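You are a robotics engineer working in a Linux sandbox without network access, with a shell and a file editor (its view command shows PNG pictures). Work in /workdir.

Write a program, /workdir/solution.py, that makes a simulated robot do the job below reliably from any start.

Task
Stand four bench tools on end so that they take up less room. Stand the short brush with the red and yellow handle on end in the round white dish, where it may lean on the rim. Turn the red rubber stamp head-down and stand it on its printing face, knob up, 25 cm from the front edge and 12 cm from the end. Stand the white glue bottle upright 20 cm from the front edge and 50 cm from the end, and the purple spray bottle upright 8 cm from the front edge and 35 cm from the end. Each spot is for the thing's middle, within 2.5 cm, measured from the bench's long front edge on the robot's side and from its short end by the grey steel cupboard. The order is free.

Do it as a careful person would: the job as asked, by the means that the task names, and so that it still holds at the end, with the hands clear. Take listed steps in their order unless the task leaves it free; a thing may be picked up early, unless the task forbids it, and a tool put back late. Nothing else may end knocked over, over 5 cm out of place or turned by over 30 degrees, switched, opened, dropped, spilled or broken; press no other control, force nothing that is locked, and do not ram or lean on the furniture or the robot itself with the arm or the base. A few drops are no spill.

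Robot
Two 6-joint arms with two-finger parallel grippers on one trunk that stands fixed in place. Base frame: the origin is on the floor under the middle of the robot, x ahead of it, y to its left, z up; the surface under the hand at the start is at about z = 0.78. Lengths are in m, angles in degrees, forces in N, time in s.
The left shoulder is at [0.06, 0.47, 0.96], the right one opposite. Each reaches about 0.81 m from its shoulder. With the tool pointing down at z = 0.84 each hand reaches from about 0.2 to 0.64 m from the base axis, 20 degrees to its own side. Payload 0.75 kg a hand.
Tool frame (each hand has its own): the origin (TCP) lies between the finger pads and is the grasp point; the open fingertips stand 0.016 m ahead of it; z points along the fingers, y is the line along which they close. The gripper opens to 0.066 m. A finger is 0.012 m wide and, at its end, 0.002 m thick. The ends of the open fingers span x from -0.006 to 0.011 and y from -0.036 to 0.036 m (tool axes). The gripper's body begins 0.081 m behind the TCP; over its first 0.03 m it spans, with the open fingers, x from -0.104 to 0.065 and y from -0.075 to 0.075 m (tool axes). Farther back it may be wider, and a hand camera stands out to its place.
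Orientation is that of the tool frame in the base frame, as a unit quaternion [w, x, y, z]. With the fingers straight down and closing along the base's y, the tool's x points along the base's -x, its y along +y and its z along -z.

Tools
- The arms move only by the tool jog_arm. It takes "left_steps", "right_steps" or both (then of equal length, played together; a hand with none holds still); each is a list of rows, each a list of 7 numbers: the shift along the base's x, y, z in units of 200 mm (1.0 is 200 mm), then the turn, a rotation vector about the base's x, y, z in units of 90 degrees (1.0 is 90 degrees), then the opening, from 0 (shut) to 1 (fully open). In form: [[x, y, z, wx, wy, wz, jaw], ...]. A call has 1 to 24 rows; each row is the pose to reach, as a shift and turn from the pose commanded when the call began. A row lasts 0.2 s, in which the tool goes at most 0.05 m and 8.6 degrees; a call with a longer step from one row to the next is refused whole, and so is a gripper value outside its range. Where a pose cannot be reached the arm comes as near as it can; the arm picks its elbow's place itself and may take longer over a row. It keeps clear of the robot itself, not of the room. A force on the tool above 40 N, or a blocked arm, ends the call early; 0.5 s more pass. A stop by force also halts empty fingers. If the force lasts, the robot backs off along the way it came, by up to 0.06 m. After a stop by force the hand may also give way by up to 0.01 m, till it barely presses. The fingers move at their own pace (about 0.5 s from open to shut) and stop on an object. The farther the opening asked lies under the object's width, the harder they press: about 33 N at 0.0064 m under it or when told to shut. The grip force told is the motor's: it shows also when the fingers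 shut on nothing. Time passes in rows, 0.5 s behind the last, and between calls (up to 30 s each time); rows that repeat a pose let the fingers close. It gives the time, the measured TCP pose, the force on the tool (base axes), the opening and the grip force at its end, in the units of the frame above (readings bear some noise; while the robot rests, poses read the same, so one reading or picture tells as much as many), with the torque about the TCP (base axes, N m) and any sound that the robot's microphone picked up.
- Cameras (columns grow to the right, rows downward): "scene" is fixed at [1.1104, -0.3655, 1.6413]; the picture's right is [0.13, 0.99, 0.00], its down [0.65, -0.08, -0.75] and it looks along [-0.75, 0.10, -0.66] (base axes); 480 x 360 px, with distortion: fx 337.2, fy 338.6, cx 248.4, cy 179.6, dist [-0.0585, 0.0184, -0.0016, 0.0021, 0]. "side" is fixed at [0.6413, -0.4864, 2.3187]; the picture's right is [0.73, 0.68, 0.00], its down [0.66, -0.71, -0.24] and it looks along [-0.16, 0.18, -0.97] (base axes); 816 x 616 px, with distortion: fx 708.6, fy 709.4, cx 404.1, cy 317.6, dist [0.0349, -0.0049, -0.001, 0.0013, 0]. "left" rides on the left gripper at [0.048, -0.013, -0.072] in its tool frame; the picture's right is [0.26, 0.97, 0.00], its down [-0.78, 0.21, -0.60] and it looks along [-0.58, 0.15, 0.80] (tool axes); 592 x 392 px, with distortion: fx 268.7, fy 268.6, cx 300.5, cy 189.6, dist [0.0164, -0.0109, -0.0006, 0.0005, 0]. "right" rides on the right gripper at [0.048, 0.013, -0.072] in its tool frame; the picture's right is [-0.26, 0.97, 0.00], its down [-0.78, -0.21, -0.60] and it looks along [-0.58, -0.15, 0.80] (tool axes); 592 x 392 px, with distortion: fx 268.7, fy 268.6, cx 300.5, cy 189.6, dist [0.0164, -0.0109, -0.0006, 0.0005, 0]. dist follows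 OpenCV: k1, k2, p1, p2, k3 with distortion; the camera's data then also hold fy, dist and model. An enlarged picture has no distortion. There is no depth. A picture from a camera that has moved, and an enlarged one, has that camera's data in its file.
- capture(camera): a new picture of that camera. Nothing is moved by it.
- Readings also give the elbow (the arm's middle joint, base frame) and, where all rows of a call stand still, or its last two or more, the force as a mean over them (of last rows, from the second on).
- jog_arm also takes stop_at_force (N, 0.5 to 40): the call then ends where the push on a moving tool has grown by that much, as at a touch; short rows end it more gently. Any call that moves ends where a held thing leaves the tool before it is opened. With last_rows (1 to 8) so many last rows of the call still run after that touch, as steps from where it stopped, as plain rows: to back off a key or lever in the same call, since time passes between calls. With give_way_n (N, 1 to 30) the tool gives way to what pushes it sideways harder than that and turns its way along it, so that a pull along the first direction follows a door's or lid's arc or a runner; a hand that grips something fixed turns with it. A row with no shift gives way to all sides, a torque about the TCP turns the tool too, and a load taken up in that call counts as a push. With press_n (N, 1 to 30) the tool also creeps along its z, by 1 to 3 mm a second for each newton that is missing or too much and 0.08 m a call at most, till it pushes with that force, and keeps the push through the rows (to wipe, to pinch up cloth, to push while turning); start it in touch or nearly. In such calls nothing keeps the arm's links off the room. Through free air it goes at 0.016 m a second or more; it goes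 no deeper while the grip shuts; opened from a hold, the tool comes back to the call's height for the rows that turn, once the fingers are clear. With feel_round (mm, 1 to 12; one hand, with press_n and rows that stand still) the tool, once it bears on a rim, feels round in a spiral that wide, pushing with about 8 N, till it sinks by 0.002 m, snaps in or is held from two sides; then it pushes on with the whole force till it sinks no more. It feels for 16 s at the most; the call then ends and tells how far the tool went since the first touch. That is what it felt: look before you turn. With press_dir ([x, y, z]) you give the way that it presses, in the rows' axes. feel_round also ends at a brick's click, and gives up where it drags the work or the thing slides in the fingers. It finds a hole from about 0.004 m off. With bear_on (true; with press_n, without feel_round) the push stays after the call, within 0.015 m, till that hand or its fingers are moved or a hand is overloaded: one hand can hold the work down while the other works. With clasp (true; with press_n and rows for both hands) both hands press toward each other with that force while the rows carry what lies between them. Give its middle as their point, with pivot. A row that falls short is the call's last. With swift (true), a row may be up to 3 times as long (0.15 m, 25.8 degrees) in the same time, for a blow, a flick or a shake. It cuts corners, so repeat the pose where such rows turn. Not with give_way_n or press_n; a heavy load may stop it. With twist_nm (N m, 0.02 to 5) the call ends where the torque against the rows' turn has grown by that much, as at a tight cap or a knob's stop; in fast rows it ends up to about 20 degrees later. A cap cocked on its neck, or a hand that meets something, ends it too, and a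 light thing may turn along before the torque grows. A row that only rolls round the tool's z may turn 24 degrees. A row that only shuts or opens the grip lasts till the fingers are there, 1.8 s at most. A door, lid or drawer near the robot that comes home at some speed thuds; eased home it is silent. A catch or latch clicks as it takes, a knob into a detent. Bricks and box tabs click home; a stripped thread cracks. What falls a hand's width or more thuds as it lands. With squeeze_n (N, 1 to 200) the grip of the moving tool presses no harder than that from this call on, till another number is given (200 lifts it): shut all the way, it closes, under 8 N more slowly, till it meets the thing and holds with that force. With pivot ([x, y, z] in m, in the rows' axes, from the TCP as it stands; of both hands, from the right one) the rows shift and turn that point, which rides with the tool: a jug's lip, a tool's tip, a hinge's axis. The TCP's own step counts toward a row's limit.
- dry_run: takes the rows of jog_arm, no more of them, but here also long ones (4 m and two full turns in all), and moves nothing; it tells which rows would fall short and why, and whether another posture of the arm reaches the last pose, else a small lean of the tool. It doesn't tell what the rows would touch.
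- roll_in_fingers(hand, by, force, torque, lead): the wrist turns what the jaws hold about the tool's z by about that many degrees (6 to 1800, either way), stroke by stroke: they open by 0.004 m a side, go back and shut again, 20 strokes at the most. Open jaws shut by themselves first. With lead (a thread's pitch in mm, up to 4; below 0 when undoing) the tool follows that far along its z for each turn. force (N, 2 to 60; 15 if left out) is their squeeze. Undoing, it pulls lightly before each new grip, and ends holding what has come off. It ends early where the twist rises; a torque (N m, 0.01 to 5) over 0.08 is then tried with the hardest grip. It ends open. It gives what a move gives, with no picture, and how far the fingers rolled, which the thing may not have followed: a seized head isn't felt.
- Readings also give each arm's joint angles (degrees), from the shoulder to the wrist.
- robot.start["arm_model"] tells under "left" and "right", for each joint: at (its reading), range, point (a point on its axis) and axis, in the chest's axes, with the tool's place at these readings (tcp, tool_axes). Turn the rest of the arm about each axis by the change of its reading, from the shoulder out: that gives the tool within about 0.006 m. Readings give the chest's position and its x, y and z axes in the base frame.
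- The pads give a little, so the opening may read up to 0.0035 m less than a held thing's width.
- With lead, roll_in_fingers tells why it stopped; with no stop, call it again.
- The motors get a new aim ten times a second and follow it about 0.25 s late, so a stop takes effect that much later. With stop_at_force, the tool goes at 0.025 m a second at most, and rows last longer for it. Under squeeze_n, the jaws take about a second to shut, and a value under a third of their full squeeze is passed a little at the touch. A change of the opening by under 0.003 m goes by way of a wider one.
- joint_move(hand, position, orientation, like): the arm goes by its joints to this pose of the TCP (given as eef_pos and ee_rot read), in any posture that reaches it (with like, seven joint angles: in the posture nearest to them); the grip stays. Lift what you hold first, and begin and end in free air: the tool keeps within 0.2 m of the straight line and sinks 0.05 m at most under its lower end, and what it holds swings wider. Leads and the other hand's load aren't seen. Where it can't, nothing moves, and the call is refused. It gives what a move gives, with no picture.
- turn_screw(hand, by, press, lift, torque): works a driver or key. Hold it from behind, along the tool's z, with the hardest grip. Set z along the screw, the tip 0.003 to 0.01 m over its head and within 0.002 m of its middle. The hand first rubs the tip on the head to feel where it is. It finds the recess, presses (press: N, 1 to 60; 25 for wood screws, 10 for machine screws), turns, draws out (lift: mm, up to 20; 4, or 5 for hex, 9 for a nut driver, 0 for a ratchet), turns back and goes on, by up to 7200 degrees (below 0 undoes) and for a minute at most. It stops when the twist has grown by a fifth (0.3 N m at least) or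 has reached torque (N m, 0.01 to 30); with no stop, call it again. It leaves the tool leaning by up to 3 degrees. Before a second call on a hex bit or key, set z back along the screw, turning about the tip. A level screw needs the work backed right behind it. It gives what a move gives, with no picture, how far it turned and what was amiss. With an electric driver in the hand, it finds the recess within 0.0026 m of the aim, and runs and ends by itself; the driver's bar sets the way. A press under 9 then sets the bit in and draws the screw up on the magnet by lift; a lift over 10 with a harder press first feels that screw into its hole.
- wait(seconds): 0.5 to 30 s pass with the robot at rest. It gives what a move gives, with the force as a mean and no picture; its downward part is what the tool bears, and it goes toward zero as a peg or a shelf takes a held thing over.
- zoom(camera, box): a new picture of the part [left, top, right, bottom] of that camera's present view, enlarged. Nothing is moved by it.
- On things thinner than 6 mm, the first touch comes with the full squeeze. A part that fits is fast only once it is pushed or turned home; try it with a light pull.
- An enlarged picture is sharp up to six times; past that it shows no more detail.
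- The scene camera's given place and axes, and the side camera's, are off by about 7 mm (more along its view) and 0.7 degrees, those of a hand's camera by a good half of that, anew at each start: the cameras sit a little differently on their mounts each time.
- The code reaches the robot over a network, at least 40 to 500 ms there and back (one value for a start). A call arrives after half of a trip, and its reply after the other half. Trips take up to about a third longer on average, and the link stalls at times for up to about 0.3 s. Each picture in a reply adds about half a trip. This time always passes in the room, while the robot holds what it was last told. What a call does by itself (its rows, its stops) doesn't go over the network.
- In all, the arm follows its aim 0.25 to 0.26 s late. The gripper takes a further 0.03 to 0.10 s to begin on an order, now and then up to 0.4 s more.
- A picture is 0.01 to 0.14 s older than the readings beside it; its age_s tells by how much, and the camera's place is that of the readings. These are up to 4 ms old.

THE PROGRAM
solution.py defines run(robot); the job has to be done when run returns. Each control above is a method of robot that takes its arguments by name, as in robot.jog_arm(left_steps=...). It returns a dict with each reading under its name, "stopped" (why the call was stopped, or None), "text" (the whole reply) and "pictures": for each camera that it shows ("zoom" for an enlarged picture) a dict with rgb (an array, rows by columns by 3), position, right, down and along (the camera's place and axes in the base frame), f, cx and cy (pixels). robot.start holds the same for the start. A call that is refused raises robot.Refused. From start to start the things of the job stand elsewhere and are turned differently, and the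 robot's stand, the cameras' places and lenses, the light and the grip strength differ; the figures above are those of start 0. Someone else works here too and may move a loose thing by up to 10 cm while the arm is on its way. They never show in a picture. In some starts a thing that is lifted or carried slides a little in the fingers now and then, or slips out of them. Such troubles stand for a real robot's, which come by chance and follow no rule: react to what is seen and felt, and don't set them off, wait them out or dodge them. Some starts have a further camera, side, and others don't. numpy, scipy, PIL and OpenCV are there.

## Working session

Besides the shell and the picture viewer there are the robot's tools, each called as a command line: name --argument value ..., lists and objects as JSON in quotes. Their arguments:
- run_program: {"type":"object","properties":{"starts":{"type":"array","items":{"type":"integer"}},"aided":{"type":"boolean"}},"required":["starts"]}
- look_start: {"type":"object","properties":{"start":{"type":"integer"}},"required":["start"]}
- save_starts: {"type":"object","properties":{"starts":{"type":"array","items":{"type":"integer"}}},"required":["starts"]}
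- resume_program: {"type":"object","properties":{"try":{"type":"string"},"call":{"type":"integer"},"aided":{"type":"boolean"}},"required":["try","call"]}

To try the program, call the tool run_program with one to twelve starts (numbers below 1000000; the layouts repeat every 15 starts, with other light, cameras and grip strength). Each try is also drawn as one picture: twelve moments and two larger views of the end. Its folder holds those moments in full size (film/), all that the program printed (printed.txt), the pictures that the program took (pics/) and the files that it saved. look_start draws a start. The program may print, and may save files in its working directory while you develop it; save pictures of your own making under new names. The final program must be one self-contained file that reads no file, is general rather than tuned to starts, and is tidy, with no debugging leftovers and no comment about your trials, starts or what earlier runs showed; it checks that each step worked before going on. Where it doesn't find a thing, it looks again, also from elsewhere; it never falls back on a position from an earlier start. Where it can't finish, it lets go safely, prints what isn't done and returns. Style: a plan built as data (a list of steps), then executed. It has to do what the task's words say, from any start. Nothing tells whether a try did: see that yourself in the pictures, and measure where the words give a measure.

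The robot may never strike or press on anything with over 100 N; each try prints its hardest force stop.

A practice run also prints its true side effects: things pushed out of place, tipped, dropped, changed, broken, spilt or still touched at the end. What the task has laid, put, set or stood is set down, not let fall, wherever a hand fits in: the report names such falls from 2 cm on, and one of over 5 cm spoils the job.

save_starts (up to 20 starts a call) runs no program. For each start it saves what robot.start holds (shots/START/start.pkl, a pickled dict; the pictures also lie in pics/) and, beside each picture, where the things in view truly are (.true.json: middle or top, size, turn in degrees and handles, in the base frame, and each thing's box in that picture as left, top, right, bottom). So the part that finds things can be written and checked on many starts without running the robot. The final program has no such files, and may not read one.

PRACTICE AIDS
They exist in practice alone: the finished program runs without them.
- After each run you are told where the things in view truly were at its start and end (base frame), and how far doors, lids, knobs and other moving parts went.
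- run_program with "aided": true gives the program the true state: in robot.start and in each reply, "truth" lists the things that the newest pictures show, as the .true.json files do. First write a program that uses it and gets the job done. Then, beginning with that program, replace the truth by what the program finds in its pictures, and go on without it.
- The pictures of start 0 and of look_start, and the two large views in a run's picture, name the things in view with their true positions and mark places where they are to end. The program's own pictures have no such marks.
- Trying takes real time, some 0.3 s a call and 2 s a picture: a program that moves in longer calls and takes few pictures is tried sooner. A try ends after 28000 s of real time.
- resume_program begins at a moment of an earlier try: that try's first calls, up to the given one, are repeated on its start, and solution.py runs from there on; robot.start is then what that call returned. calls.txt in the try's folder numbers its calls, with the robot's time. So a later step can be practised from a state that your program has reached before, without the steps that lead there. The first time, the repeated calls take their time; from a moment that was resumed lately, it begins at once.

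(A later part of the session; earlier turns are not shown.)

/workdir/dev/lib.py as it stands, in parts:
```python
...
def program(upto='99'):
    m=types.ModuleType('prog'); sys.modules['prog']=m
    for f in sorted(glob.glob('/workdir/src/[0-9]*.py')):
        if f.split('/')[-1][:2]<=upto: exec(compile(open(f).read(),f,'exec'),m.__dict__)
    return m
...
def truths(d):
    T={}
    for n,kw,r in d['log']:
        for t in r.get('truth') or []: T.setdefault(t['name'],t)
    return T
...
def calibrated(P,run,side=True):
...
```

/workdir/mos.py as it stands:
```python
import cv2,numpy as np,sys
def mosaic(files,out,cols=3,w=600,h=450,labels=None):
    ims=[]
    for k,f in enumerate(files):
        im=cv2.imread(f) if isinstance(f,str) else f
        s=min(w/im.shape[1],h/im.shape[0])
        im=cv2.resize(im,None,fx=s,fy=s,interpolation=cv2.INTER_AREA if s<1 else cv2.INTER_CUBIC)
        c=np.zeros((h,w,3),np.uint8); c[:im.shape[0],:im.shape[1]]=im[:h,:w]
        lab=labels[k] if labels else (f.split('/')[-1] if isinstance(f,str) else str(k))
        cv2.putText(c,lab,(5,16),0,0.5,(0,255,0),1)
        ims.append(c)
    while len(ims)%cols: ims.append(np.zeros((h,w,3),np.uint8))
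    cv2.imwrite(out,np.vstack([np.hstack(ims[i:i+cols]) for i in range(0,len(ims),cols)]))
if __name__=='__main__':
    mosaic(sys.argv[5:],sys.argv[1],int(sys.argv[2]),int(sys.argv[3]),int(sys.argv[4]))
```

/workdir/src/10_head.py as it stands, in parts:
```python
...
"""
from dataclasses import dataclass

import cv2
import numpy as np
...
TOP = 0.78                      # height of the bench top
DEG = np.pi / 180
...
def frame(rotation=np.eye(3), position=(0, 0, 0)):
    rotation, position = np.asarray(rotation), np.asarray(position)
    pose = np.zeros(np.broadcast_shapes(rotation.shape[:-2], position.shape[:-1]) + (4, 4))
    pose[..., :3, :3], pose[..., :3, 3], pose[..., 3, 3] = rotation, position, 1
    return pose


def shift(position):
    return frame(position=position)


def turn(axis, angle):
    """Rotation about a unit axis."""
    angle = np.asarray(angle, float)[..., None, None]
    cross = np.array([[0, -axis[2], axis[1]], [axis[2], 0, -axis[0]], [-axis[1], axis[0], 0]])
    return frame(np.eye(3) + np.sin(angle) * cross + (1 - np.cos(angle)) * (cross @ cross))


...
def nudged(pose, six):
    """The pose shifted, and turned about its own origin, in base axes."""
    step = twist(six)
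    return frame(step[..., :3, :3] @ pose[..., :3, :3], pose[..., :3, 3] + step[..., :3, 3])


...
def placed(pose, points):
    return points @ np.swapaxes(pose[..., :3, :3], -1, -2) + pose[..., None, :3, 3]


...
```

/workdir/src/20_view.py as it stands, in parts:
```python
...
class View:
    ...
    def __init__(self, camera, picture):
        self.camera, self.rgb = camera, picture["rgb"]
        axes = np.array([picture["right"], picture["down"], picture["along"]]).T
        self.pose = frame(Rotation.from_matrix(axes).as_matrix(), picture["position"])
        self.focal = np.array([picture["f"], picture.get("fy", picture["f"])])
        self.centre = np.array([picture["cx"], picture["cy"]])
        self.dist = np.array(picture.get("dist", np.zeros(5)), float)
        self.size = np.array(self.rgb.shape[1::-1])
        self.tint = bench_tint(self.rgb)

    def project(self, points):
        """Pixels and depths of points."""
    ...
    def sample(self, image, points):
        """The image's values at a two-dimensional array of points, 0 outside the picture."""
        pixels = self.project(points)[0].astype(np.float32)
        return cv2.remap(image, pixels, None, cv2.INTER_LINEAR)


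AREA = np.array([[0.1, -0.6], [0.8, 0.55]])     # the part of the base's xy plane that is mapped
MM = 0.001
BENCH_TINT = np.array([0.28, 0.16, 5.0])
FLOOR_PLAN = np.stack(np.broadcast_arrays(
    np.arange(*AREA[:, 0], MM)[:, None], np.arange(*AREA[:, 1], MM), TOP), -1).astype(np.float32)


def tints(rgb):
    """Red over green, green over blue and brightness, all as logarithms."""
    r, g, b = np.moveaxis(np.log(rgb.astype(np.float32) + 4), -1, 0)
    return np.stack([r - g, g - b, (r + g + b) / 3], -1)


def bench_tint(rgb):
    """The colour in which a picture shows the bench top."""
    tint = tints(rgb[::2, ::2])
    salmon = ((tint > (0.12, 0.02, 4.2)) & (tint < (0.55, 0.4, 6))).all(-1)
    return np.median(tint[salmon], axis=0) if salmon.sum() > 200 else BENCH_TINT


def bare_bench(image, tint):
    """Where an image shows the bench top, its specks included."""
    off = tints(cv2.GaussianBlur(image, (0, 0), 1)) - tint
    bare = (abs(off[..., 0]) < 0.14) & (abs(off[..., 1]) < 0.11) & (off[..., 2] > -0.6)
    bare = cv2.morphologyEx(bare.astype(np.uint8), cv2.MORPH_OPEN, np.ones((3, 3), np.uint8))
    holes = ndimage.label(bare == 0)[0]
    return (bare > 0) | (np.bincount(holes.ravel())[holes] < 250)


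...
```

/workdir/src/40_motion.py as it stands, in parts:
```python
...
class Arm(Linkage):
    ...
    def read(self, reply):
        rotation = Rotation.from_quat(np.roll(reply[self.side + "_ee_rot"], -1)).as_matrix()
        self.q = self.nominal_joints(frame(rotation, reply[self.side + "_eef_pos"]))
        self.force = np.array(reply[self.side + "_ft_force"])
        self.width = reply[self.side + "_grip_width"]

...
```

View /workdir/v/a.png

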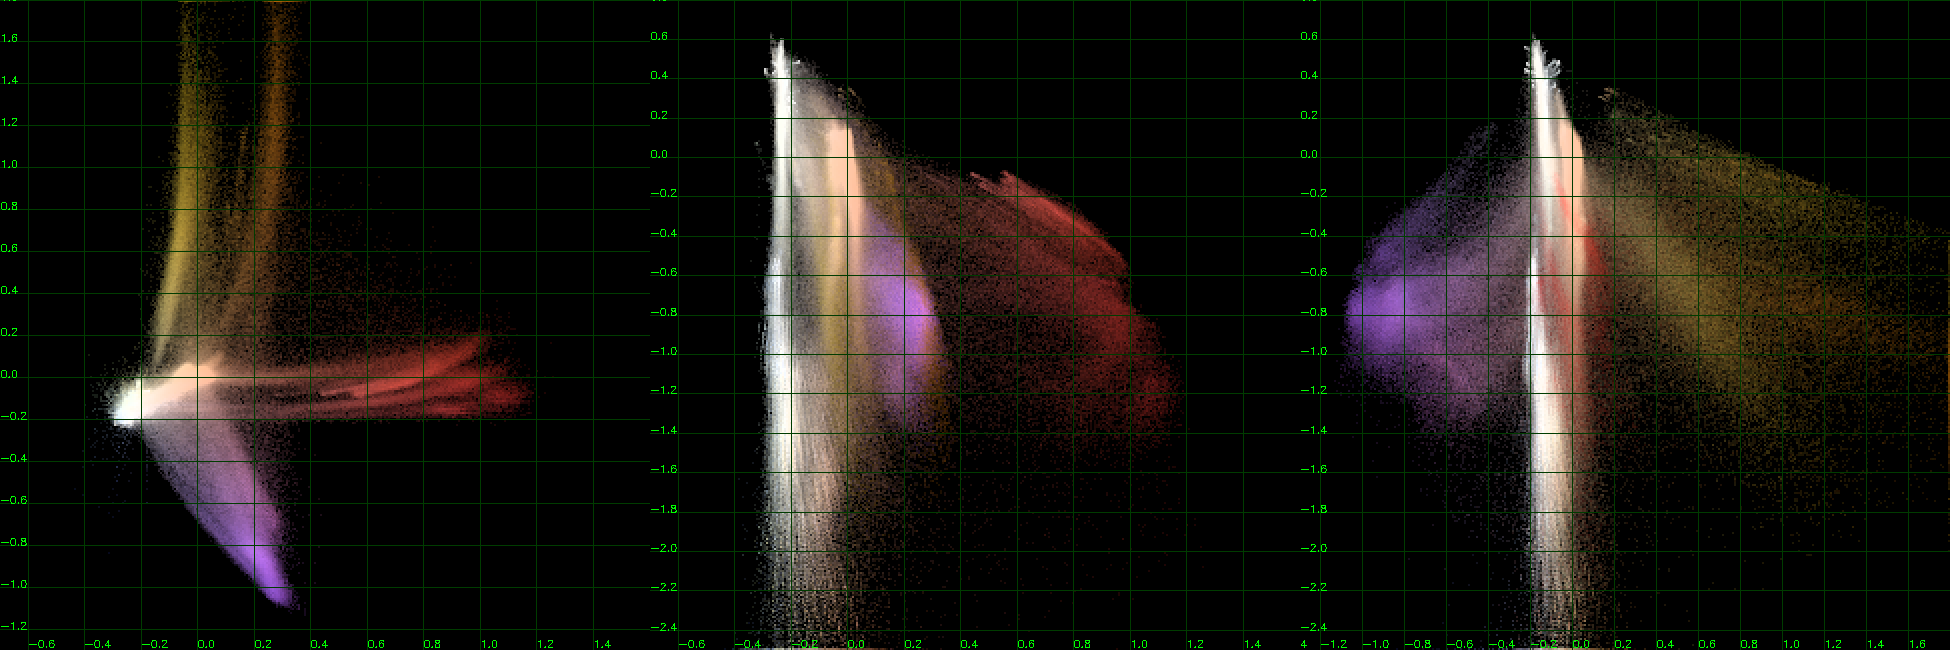

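```bash
cd /workdir; python3 - <<'E'
s=open('src/20_view.py').read()
s=s.replace("BENCH_TINT = np.array([0.28, 0.16, 5.0])","BENCH_TINT = np.array([0.23, 0.18, 5.0])")
s=s.replace('''        self.tint = bench_tint(self.rgb)
''','''        self.tint = bench_tint(self.rgb)
        self.colours = name_colours(self.rgb, self.tint)
''')
s=s.replace('''        return cv2.remap(image, pixels, None, cv2.INTER_LINEAR)
''','''        return cv2.remap(image, pixels, None, cv2.INTER_LINEAR)

    def colours_at(self, pixels):
        return pick(self.colours, pixels)

    @cached_property
    def voxels(self):
        """The colour behind each voxel."""
        return self.colours_at(self.project(VOXELS)[0])


def pick(image, pixels):
    """The image's values at these pixels, 0 outside it."""
    column, row = np.moveaxis(np.rint(pixels).astype(np.int32), -1, 0)
    inside = (column >= 0) & (column < image.shape[1]) & (row >= 0) & (row < image.shape[0])
    return image[row * inside, column * inside] * inside
''')
s=s.replace('''

def tints(rgb):''','''CELL = 0.005
VOXELS = np.stack(np.meshgrid(np.arange(*AREA[:, 0], CELL), np.arange(*AREA[:, 1], CELL),
                              TOP + np.arange(CELL / 2, 0.235, CELL), indexing="ij"), -1).astype(np.float32)

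# Colours are bits, so that they can be combined. Their limits are tints relative to the bench's.
BENCH, RED, YELLOW, ORANGE, PURPLE, WHITE, DARK, OTHER = (1 << k for k in range(8))
COLOUR_LIMITS = {
    DARK: ((-0.5, -0.42, -9), (0.2, 0.2, -0.55)),
    WHITE: ((-0.5, -0.42, -0.55), (-0.12, 0.05, 9)),
    BENCH: ((-0.12, -0.1, -0.75), (0.2, 0.25, 0.4)),
    RED: ((0.35, -0.35, -9), (9, 0.45, 9)),
    YELLOW: ((-0.25, 0.3, -9), (0.15, 9, 9)),
    ORANGE: ((0.15, 0.45, -9), (0.6, 9, 9)),
    PURPLE: ((-0.3, -9, -9), (0.6, -0.42, 9)),
}


def tints(rgb):''')
s=s.replace('''def bare_bench(''','''def name_colours(rgb, bench):
    tint = tints(cv2.GaussianBlur(rgb, (0, 0), 0.7)) - bench.astype(np.float32)
    colours = np.full(rgb.shape[:2], OTHER, np.uint8)
    for colour, (low, high) in COLOUR_LIMITS.items():
        colours[cv2.inRange(tint, low, high) > 0] = colour
    return colours


def bare_bench(''')
open('src/20_view.py','w').write(s)
s=open('src/10_head.py').read()
s=s.replace("from dataclasses import dataclass\n","from dataclasses import dataclass\nfrom functools import cached_property\n")
open('src/10_head.py','w').write(s)
E
cat > src/60_shapes.py <<'E'


# ------------------------------------------------------------------------------------- shapes

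class Piece:
    """A convex part of a thing: rings (height, half length, half width in mm) round an upright axis."""

    def __init__(self, colours, *rings, at=(0, 0), square=2):
        angles = np.arange(24) * 15 * DEG
        outline = np.c_[np.cos(angles), np.sin(angles)]
        outline = np.sign(outline) * abs(outline) ** (2 / square)
        self.colours = colours
        self.corners = MM * np.vstack([np.c_[outline * half + at, np.full(len(angles), z)] for z, *half in rings])
        self.middle = self.corners.mean(0)
        self.faces = ConvexHull(self.corners).equations

    def holds(self, points, margin=0.0):
        return (points @ self.faces[:, :3].T + self.faces[:, 3] <= margin).all(-1)


class Shape:
    """A kind of thing. Standing as it should, it has its foot at the origin and its z axis up."""

    def __init__(self, name, pieces, downs):
        self.name, self.pieces = name, pieces
        self.corners = np.vstack([piece.corners for piece in pieces])
        self.height = self.corners[:, 2].max()
        self.middle = self.height / 2 * Z
        self.rests = [self.resting(down) for down in downs]

    def resting(self, down):
        """Its pose on the bench, over the base's origin, with this direction of its own downward."""
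        pose = frame(Rotation.align_vectors([-Z], [down])[0].as_matrix()) @ shift(-self.middle)
        return shift((TOP - placed(pose, self.corners)[:, 2].min()) * Z) @ pose

    def centre(self, pose):
        return pose[..., :3, :3] @ self.middle + pose[..., :3, 3]


NEUTRAL = WHITE | DARK | OTHER
BRUSH = Shape("brush", [
    Piece(YELLOW, (3, 17, 5), (8, 20, 5), (46, 20, 5), (56, 17, 5), at=(0, -5), square=5),
    Piece(YELLOW | ORANGE | DARK | OTHER, (0, 17, 5), (46, 17, 5), at=(0, 5), square=6),
    Piece(RED, (56, 16.5, 5), (82, 12.5, 5), at=(0, -5), square=4),
    Piece(RED, (82, 12.5, 5), (108, 14, 5), (116, 13.5, 5), at=(0, -5), square=4),
    Piece(YELLOW, (116, 13.5, 5), (127, 11, 5), (132, 6, 4), at=(0, -5), square=4),
], downs=[-Z, -Y, Y + 0.1 * Z, X + 0.06 * Z, -X + 0.06 * Z])
STAMP = Shape("stamp", [
    Piece(RED, (0, 29, 14), (3, 29, 14), square=12),
    Piece(NEUTRAL | RED, (3, 30, 15), (29, 30, 15), square=12),
    Piece(RED, (29, 10, 10), (47, 9, 9)),
    Piece(RED, (47, 9, 9), (53, 13.5, 13.5), (60, 15.5, 15.5), (67, 13, 13), (72, 5, 5)),
], downs=[-Z, Y, X + 0.45 * Z])
GLUE = Shape("glue bottle", [
    Piece(NEUTRAL | PURPLE, (0, 31, 19), (5, 33, 21), (88, 33, 21), square=2.5),
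    Piece(WHITE, (88, 33, 21), (98, 32, 20.5), (112, 24, 17), (128, 12, 12), (132, 12, 12), square=2.2),
    Piece(PURPLE, (132, 14.7, 14.7), (148, 14.7, 14.7), (151, 8, 8)),
    Piece(PURPLE, (151, 6.5, 6.5), (175, 3.5, 3.5)),
], downs=[-Z, Y])
SPRAY = Shape("spray bottle", [
    Piece(PURPLE | NEUTRAL | ORANGE, (0, 39, 24), (5, 41, 26), (80, 41, 26), square=2.5),
    Piece(PURPLE, (80, 41, 26), (95, 38, 25), (138, 13.5, 13.5), square=2.2),
    Piece(PURPLE, (138, 13.5, 13.5), (163, 13.5, 13.5)),
    Piece(ORANGE, (163, 16.5, 16.5), (182, 16.5, 16.5)),
    Piece(ORANGE | WHITE, (182, 10.5, 10.5), (197, 10.5, 10.5)),
    Piece(WHITE, (197, 42, 13), (220, 42, 13), (225, 38, 10), at=(-2, 0), square=8),
    Piece(ORANGE, (206, 6.5, 8), (222, 6.5, 8), at=(-51.5, 0), square=8),
    Piece(ORANGE, (156, 3, 5), (197, 6, 5), at=(-39, 0), square=8),
], downs=[-Z, Y + 0.05 * Z, -Y + 0.05 * Z])
DISH = Shape("dish", [Piece(WHITE, (0, 41, 41), (40, 43.5, 43.5), (46, 44.5, 44.5))], downs=[-Z])
DISH_FLOOR, DISH_RADIUS = 0.008, 0.036


def draw(shape, pose, view):
    """A picture of which piece should show where (0 for none), and the pieces' outlines in space."""
    canvas, outlines = np.zeros(view.colours.shape, np.uint8), {}
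    ranges = np.linalg.norm(placed(pose, np.array([piece.middle for piece in shape.pieces])) - view.pose[:3, 3], axis=1)
    for k in np.argsort(-ranges):
        corners = shape.pieces[k].corners
        pixels, depth = view.project(placed(pose, corners))
        if depth.min() > 0.015:
            hull = cv2.convexHull(pixels.astype(np.float32), returnPoints=False)[:, 0]
            cv2.fillConvexPoly(canvas, np.rint(pixels[hull] * 16).astype(np.int32), int(k) + 1, shift=4)
            outlines[k + 1] = corners[hull]
    return canvas, outlines


def find_edges(shape, pose, view, reach):
    """Seeks the outlines of the pieces in a picture, up to reach from where the pose has them.

    Returns points of the shape, the directions in space in which their edges were sought, and
    how far along these they were found (NaN for nowhere).
    """
    canvas, outlines = draw(shape, pose, view)
    palette = np.array([0] + [piece.colours for piece in shape.pieces], np.uint8)
    points, ahead, owners = [np.zeros((0, 3))], [np.zeros((0, 3))], [np.zeros(0, int)]
    for owner, ring in outlines.items():
        ring = np.vstack([ring, ring[:1]])
        along = np.r_[0, np.cumsum(np.linalg.norm(np.diff(ring, axis=0), axis=1))]
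        marks = np.arange(0, along[-1] - 0.0005, 0.004)
        for points_, lead in ((points, 0), (ahead, 0.0005)):
            points_.append(np.stack([np.interp(marks + lead, along, part) for part in ring.T], -1))
        owners.append(np.full(len(marks), owner))
    points, owners = np.vstack(points), np.concatenate(owners)
    pixels, depth = view.project(placed(pose, points))
    tangent = view.project(placed(pose, np.vstack(ahead)))[0] - pixels
    normal = tangent[:, ::-1] * (1, -1) / (np.linalg.norm(tangent, axis=1, keepdims=True) + 1e-9)
    own = palette[owners]
    shows = ((pick(canvas, pixels - 1.5 * normal) == owners) & (pick(canvas, pixels + 1.5 * normal) != owners)
             & (palette[pick(canvas, pixels + 1.5 * normal)] & own == 0))
    points, pixels, depth, normal, own = (a[shows] for a in (points, pixels, depth, normal, own))

    step, window = 0.0005, 5
    offsets = np.arange(-reach / step - window, reach / step + window + 1) * step
    colours = view.colours_at(pixels[:, None] + (normal * view.focal / depth[:, None])[:, None] * offsets[:, None])
    inside = np.cumsum((colours & own[:, None]) > 0, axis=1)
    outside = np.cumsum((colours & ~own[:, None]) > 0, axis=1)
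    contrast = (inside[:, window:-window] - inside[:, :-2 * window]
                + outside[:, 2 * window:] - outside[:, window:-window]) / (2 * window)
    offsets = offsets[window:-window] + step / 2
    best = (contrast - 0.08 * abs(offsets) / reach).argmax(1)
    gaps = np.where(contrast[np.arange(len(best)), best] > 0.85, offsets[best], np.nan)
    rays = (placed(pose, points) - view.pose[:3, 3]) @ view.pose[:3, :3] / depth[:, None]
    across = np.c_[normal, -(normal * rays[:, :2]).sum(1)] @ view.pose[:3, :3].T
    return points, across, gaps


@dataclass
class Sighting:
    pose: np.ndarray
    edges: int                  # points of the outlines that lie on edges in the pictures
    share: float                # of the points that should
    bare: float                 # share of the thing's area in which the bench shows instead

    @property
    def sure(self):
        return self.edges > 25 and self.share > 0.4 and self.bare < 0.1


RESTING = np.array([0.02, 0.02, 0.0003, 0.3 * DEG, 0.3 * DEG, 20 * DEG])


def fit(shape, guess, views, spread=RESTING, axes=np.eye(3), reaches=(0.012, 0.008, 0.005, 0.003, 0.003)):
    """The pose near the guess at which the shape's outlines lie best on the pictures' edges.

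    The thing may have shifted along, and turned about, the given axes by about the spread.
    """
    basis = np.kron(np.eye(2), axes) * spread
    x, pose = np.zeros(6), guess
    for reach in reaches:
        slopes, gaps = [], []
        for view in views:
            points, across, gap = find_edges(shape, pose, view, reach)
            arms = (points - shape.middle) @ pose[:3, :3].T
            slopes.append(np.c_[across, np.cross(arms, across)] @ basis)
            gaps.append(gap)
        slope, gaps = np.vstack(slopes), np.concatenate(gaps)
        found, change = np.isfinite(gaps), np.zeros(6)
        slope, gap = slope[found], gaps[found]
        for _ in range(4):
            weight = 1 / (1 + ((gap - slope @ change) / (reach / 2)) ** 2) ** 2 / 0.004 ** 2
            change = np.linalg.solve(slope.T * weight @ slope + np.eye(6), slope.T * weight @ gap - x)
        x += change
        pose = nudged(guess @ shift(shape.middle), basis @ x) @ shift(-shape.middle)
    edges = int((abs(gap - slope @ change) < 0.002).sum())
    shown = np.concatenate([view.colours[draw(shape, pose, view)[0] > 0] for view in views])
    return Sighting(pose, edges, edges / max(len(gaps), 1), np.mean(np.r_[shown == BENCH, True]))


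def cells(points):
    return np.rint((points - VOXELS[0, 0, 0]) / CELL).astype(int)


def candidates(shape, views, allowed):
    """The resting poses, likeliest first, at which the pictures show the shape's colours."""
    voxels = np.stack([view.voxels for view in views])
    bench = (voxels == BENCH).sum(0, dtype=np.float32)
    pad = 28
    support = {piece.colours: np.pad(((voxels & piece.colours) > 0).sum(0, dtype=np.float32) - 3 * bench,
                                     ((pad, pad), (pad, pad), (0, 0))).transpose(2, 0, 1).copy()
               for piece in shape.pieces}
    support[BENCH] = np.pad(bench[..., 0], pad)[None]
    rows, columns = allowed.shape
    found = []
    for rest in shape.rests:
        best, best_yaw = np.full(allowed.shape, -np.inf), np.zeros(allowed.shape)
        for yaw in np.arange(0, 360, 15) * DEG:
            pose, score = turn(Z, yaw) @ rest, np.zeros(allowed.shape, np.float32)
            probes = [(piece.colours, placed(pose, (0.75 * piece.corners + 0.25 * piece.middle)[::5]))
                      for piece in shape.pieces]
            outline = placed(pose, shape.corners)
            outline = outline[ConvexHull(outline[:, :2]).vertices] * (1, 1, 0)
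            probes.append((BENCH, outline * (1 + 0.012 / np.linalg.norm(outline, axis=1, keepdims=True))))
            for colours, points in probes:
                for i, j, k in np.rint((points - (0, 0, TOP + CELL / 2)) / CELL).astype(int) + (pad, pad, 0):
                    score += support[colours][max(k, 0), i:i + rows, j:j + columns] / len(points)
            best_yaw[score > best], best = yaw, np.maximum(best, score)
        peaks = (best == ndimage.maximum_filter(best, 7)) & allowed & (best > 0)
        found += [(best[i, j], shift(VOXELS[i, j, 0] * (1, 1, 0)) @ turn(Z, best_yaw[i, j]) @ rest)
                  for i, j in zip(*np.nonzero(peaks))]
    return [pose for _, pose in sorted(found, key=lambda entry: -entry[0])]


def search(shape, views, allowed):
    """Finds a thing that rests on the bench; None if the pictures do not show it."""
    sightings = [fit(shape, pose, views) for pose in candidates(shape, views, allowed)[:4]]
    return max((s for s in sightings if s.sure), key=lambda s: s.share - 2 * s.bare, default=None)
E
cat >> dev/lib.py <<'E'
NAMES={'brush':'suede brush','stamp':'pre-inked stamp','glue bottle':'glue bottle','spray bottle':'shoe cleaner spray','dish':'dipping dish'}
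def overlay(P,shape,pose,v,half=None,size=300,labels=False):
    c,z=v.project(shape.centre(pose)[None]); c=c[0]
    if z[0]<0.03 or (c<0).any() or (c>v.size).any(): return None
    h=(half or shape.height*0.6+0.02)*v.focal[0]/z[0]; s=size/(2*h)
    M=np.array([[s,0,size/2-s*c[0]],[0,s,size/2-s*c[1]]])
    src=v.rgb[:,:,::-1].copy()
    if labels:
        lut=np.zeros((256,3),np.uint8)
        for k,col in {1:(120,150,200),2:(0,0,255),4:(0,255,255),8:(0,140,255),16:(200,0,140),32:(255,255,255),64:(40,40,40),128:(0,120,0)}.items(): lut[k]=col
        src=lut[v.colours]
    im=cv2.warpAffine(src,M,(size,size),flags=cv2.INTER_CUBIC)
    pts,ac,gap=P.find_edges(shape,pose,v,0.004)
    if len(pts):
        px=v.project(P.placed(pose,pts))[0]@M[:,:2].T+M[:,2]
        for p,g in zip(px,gap): cv2.circle(im,tuple(map(int,np.rint(p))),1,(0,255,0) if abs(g)<0.002 else (255,255,0) if np.isfinite(g) else (255,0,0),-1)
    return im
E
cat > /tmp/f1.py <<'E'
from dev.lib import *
from mos import mosaic
import time
P=program('60')
d,c,views=calibrated(P,sys.argv[1]); T=truths(d); allowed=np.ones(P.VOXELS.shape[:2],bool); ims=[]
for sh in (P.BRUSH,P.STAMP,P.GLUE,P.SPRAY,P.DISH):
    t=time.time(); cs=P.candidates(sh,views,allowed); t1=time.time()
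    S=[P.fit(sh,p,views) for p in cs[:4]]
    print(sh.name,T[NAMES[sh.name]]['centre'],T[NAMES[sh.name]]['yaw'],'t %.1f %.1f'%(t1-t,time.time()-t1))
    for p,s in zip(cs,S): print('   ',sh.centre(p),sh.centre(s.pose),s.pose[:3,2].round(2),s.pose[:3,0].round(2),s.edges,'%.2f %.2f'%(s.share,s.bare))
    s=max(S,key=lambda s:s.share-2*s.bare); o=[overlay(P,sh,s.pose,v,size=240) for v in views]; o=[i for i in o if i is not None]
    ims+=[o[k] for k in np.linspace(0,len(o)-1,8).astype(int)]
mosaic(ims,'v/a.png',8,240,240,['']*len(ims))
E
python3 /tmp/f1.py 009_start1
```

```text
brush [0.264, -0.076, 0.79] 129.0 t 2.4 0.5
    [ 0.265 -0.075  0.799] [ 0.27  -0.067  0.799] [ 0.66 -0.75 -0.06] [-0.04  0.04 -1.  ] 306 0.20 0.15
    [ 0.26 -0.08  0.79] [ 0.262 -0.078  0.79 ] [ 0.63 -0.78  0.  ] [ 0.78  0.63 -0.  ] 979 0.69 0.05
    [ 0.265 -0.075  0.799] [ 0.268 -0.074  0.799] [ 0.57 -0.82 -0.06] [ 0.03 -0.05  1.  ] 365 0.24 0.15
    [ 0.26  -0.075  0.788] [ 0.263 -0.077  0.788] [ 0.62 -0.78 -0.1 ] [-0.78 -0.62 -0.  ] 679 0.48 0.07
stamp [0.516, 0.121, 0.795] -91.0 t 0.4 0.5
    [0.515 0.115 0.795] [0.516 0.118 0.795] [ 1. -0.  0.] [-0. -1.  0.] 751 0.73 0.05
    [0.52  0.115 0.805] [0.519 0.112 0.805] [ 0.86  0.3  -0.41] [-0.39 -0.14 -0.91] 302 0.34 0.12
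    [ 0.425 -0.035  0.805] [ 0.423 -0.051  0.805] [-0.74 -0.53 -0.41] [ 0.33  0.24 -0.91] 51 0.04 0.15
    [0.335 0.115 0.795] [0.331 0.117 0.796] [ 1.    0.09 -0.  ] [ 0.09 -1.    0.  ] 128 0.12 0.02
glue bottle [0.339, -0.175, 0.867] -176.0 t 0.3 0.5
    [ 0.335 -0.175  0.868] [ 0.337 -0.177  0.868] [-0.  0.  1.] [1.   0.07 0.  ] 699 0.51 0.20
    [ 0.55  -0.015  0.801] [ 0.55  -0.019  0.801] [ 0.47  0.88 -0.  ] [ 0.88 -0.47  0.  ] 95 0.05 0.03
    [ 0.51  -0.03   0.801] [ 0.498 -0.033  0.801] [ 1.   -0.04 -0.  ] [-0.04 -1.   -0.  ] 121 0.06 0.11
    [ 0.58  -0.065  0.801] [ 0.578 -0.066  0.801] [1. 0. 0.] [ 0. -1. -0.] 204 0.12 0.02
spray bottle [0.294, 0.185, 0.892] 0.0 t 0.7 0.7
    [ 0.615 -0.02   0.804] [ 0.606 -0.021  0.804] [-0.87  0.49 -0.05] [ 0.49  0.87 -0.  ] 141 0.05 0.04
    [0.3   0.18  0.893] [0.302 0.182 0.892] [-0.  0.  1.] [ 1.   -0.01  0.  ] 899 0.51 0.06
    [ 0.545 -0.03   0.804] [ 0.546 -0.034  0.804] [ 1.   -0.05 -0.05] [ 0.05  1.   -0.  ] 80 0.03 0.10
    [0.6   0.01  0.804] [0.603 0.016 0.804] [-1.    0.03 -0.05] [ 0.03  1.   -0.  ] 299 0.10 0.06
dish [0.426, -0.022, 0.803] -81.0 t 0.1 0.3
    [ 0.425 -0.025  0.803] [ 0.425 -0.024  0.803] [-0. -0.  1.] [-0.97  0.23 -0.  ] 921 0.67 0.07
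    [0.525 0.02  0.803] [0.531 0.017 0.803] [0. 0. 1.] [ 0.83 -0.56 -0.  ] 151 0.12 0.08
    [ 0.53  -0.06   0.803] [ 0.532 -0.06   0.803] [0. 0. 1.] [ 0.13  0.99 -0.  ] 155 0.12 0.04
    [ 0.525 -0.015  0.803] [ 0.531 -0.025  0.803] [ 0. -0.  1.] [ 0.89  0.47 -0.  ] 149 0.11 0.03
```

View /workdir/v/a.png

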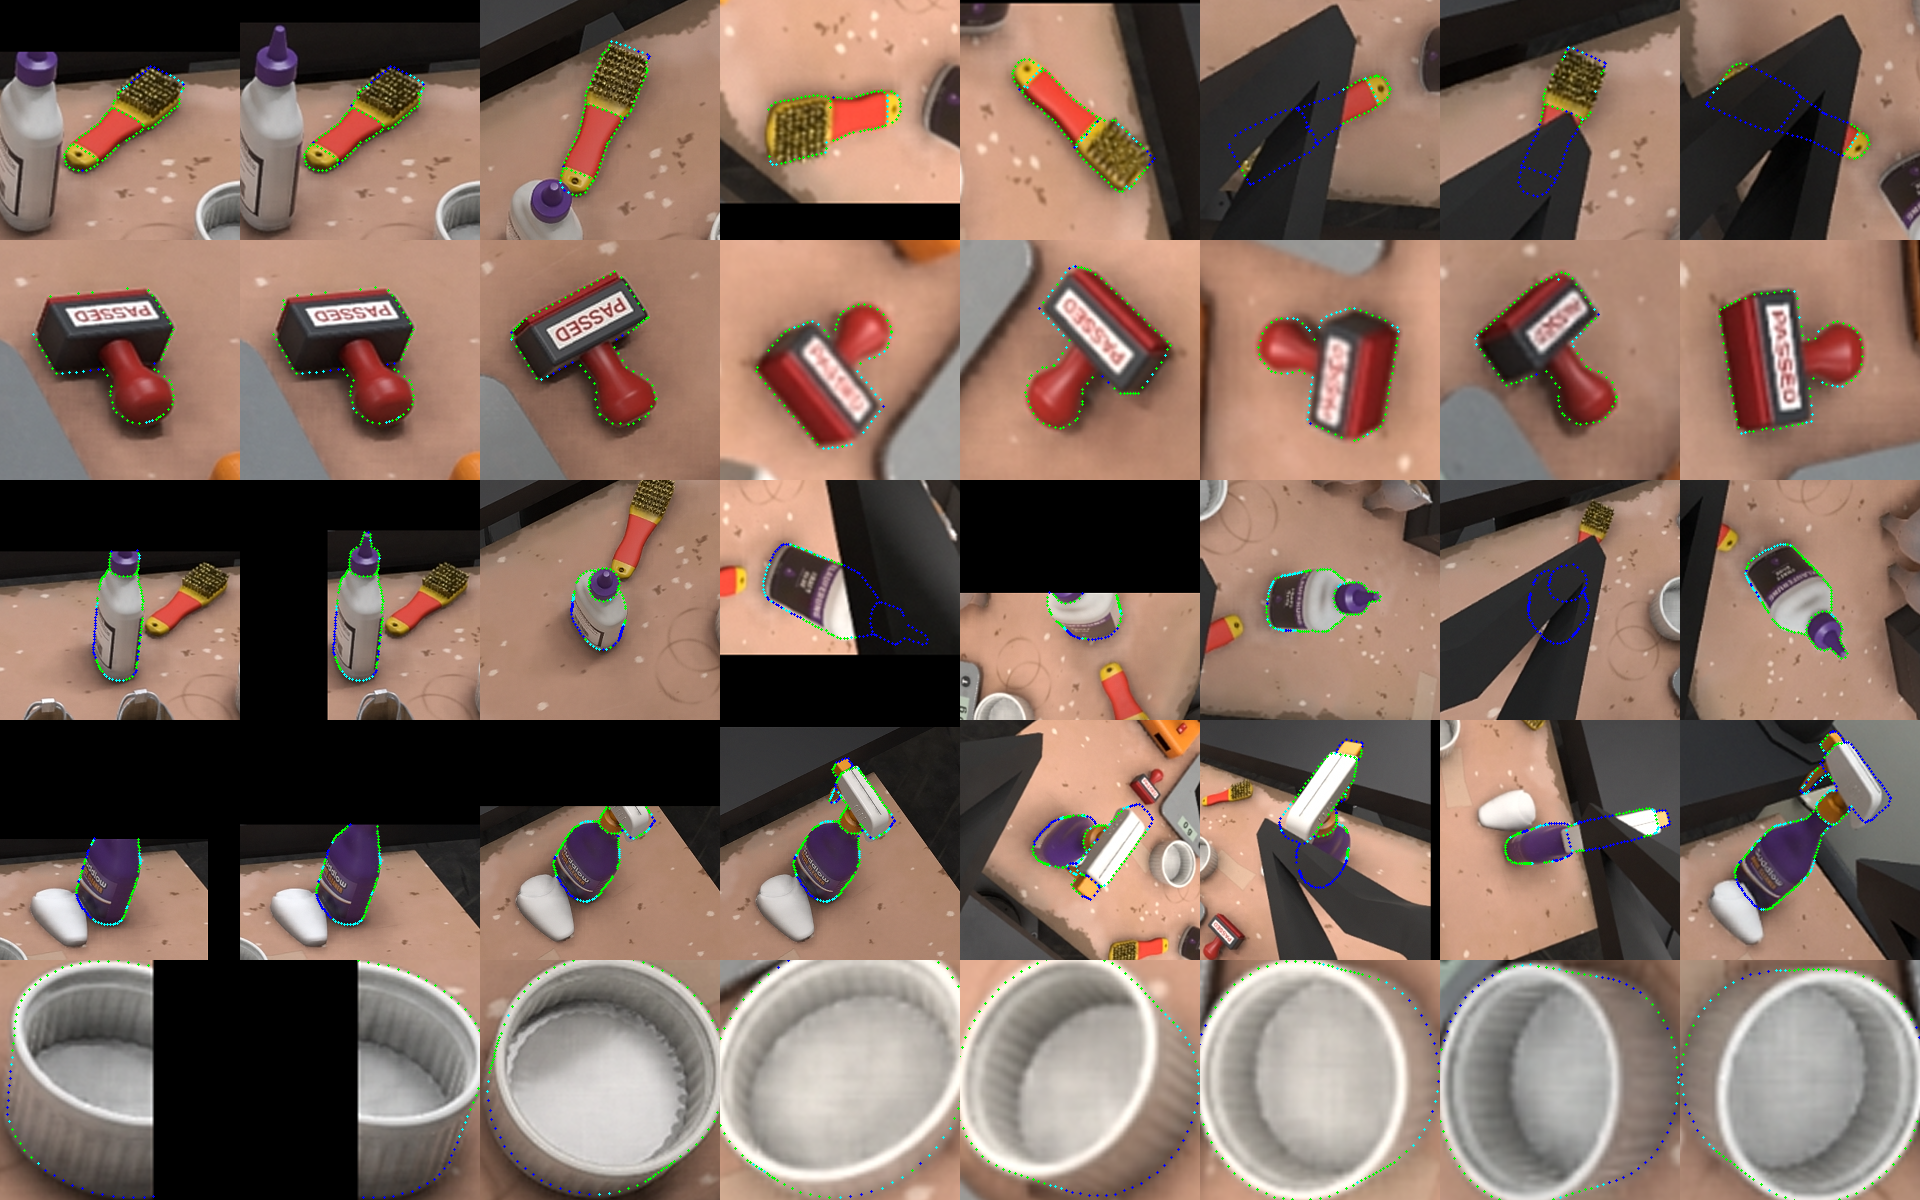

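```bash
cd /workdir; python3 - <<'E'
s=open('src/60_shapes.py').read()
s=s.replace('''                for i, j, k in np.rint((points - (0, 0, TOP + CELL / 2)) / CELL).astype(int) + (pad, pad, 0):
                    score += support[colours][max(k, 0), i:i + rows, j:j + columns] / len(points)
''','''                spots = np.rint((points - (0, 0, TOP + CELL / 2)) / CELL).astype(int) + (pad, pad, 0)
                votes = sum(support[colours][max(k, 0), i:i + rows, j:j + columns] for i, j, k in spots)
                score += np.log1p(4 * np.maximum(votes, 0) / len(spots))
''')
s=s.replace('''    colours = view.colours_at(pixels[:, None] + (normal''','''    colours = view.colours_at(pixels[:, None] + (normal''')
s=s.replace('''    points, pixels, depth, normal, own = (a[shows]''','''    # Where a dark finger or arm is in front, or the picture ends, no edge is expected.
    shows &= view.colours_at(pixels - 1.5 * normal) & (own | ~np.uint8(DARK)) > 0
    points, pixels, depth, normal, own = (a[shows]''')
s=s.replace("allowed)[:4]]","allowed)[:5]]")
open('src/60_shapes.py','w').write(s)
E
cat > /tmp/f2.py <<'E'
from dev.lib import *
from mos import mosaic
P=program('60'); ims=[]
for run in sys.argv[1:]:
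  d,c,views=calibrated(P,run); T=truths(d); allowed=np.ones(P.VOXELS.shape[:2],bool)
  for sh in (P.GLUE,P.SPRAY,P.DISH):
    s=max([P.fit(sh,p,views) for p in P.candidates(sh,views,allowed)[:2]],key=lambda s:s.share-2*s.bare)
    o=[overlay(P,sh,s.pose,v,size=240,labels=True,half=max(sh.height*0.6+0.02,0.08)) for v in views]; o=[i for i in o if i is not None]
    ims+=[o[k] for k in np.linspace(0,len(o)-1,8).astype(int)]
mosaic(ims,'v/a.png',8,240,240,['']*len(ims))
E
python3 /tmp/f2.py 009_start1 010_start23
```

```text
(no output)
```

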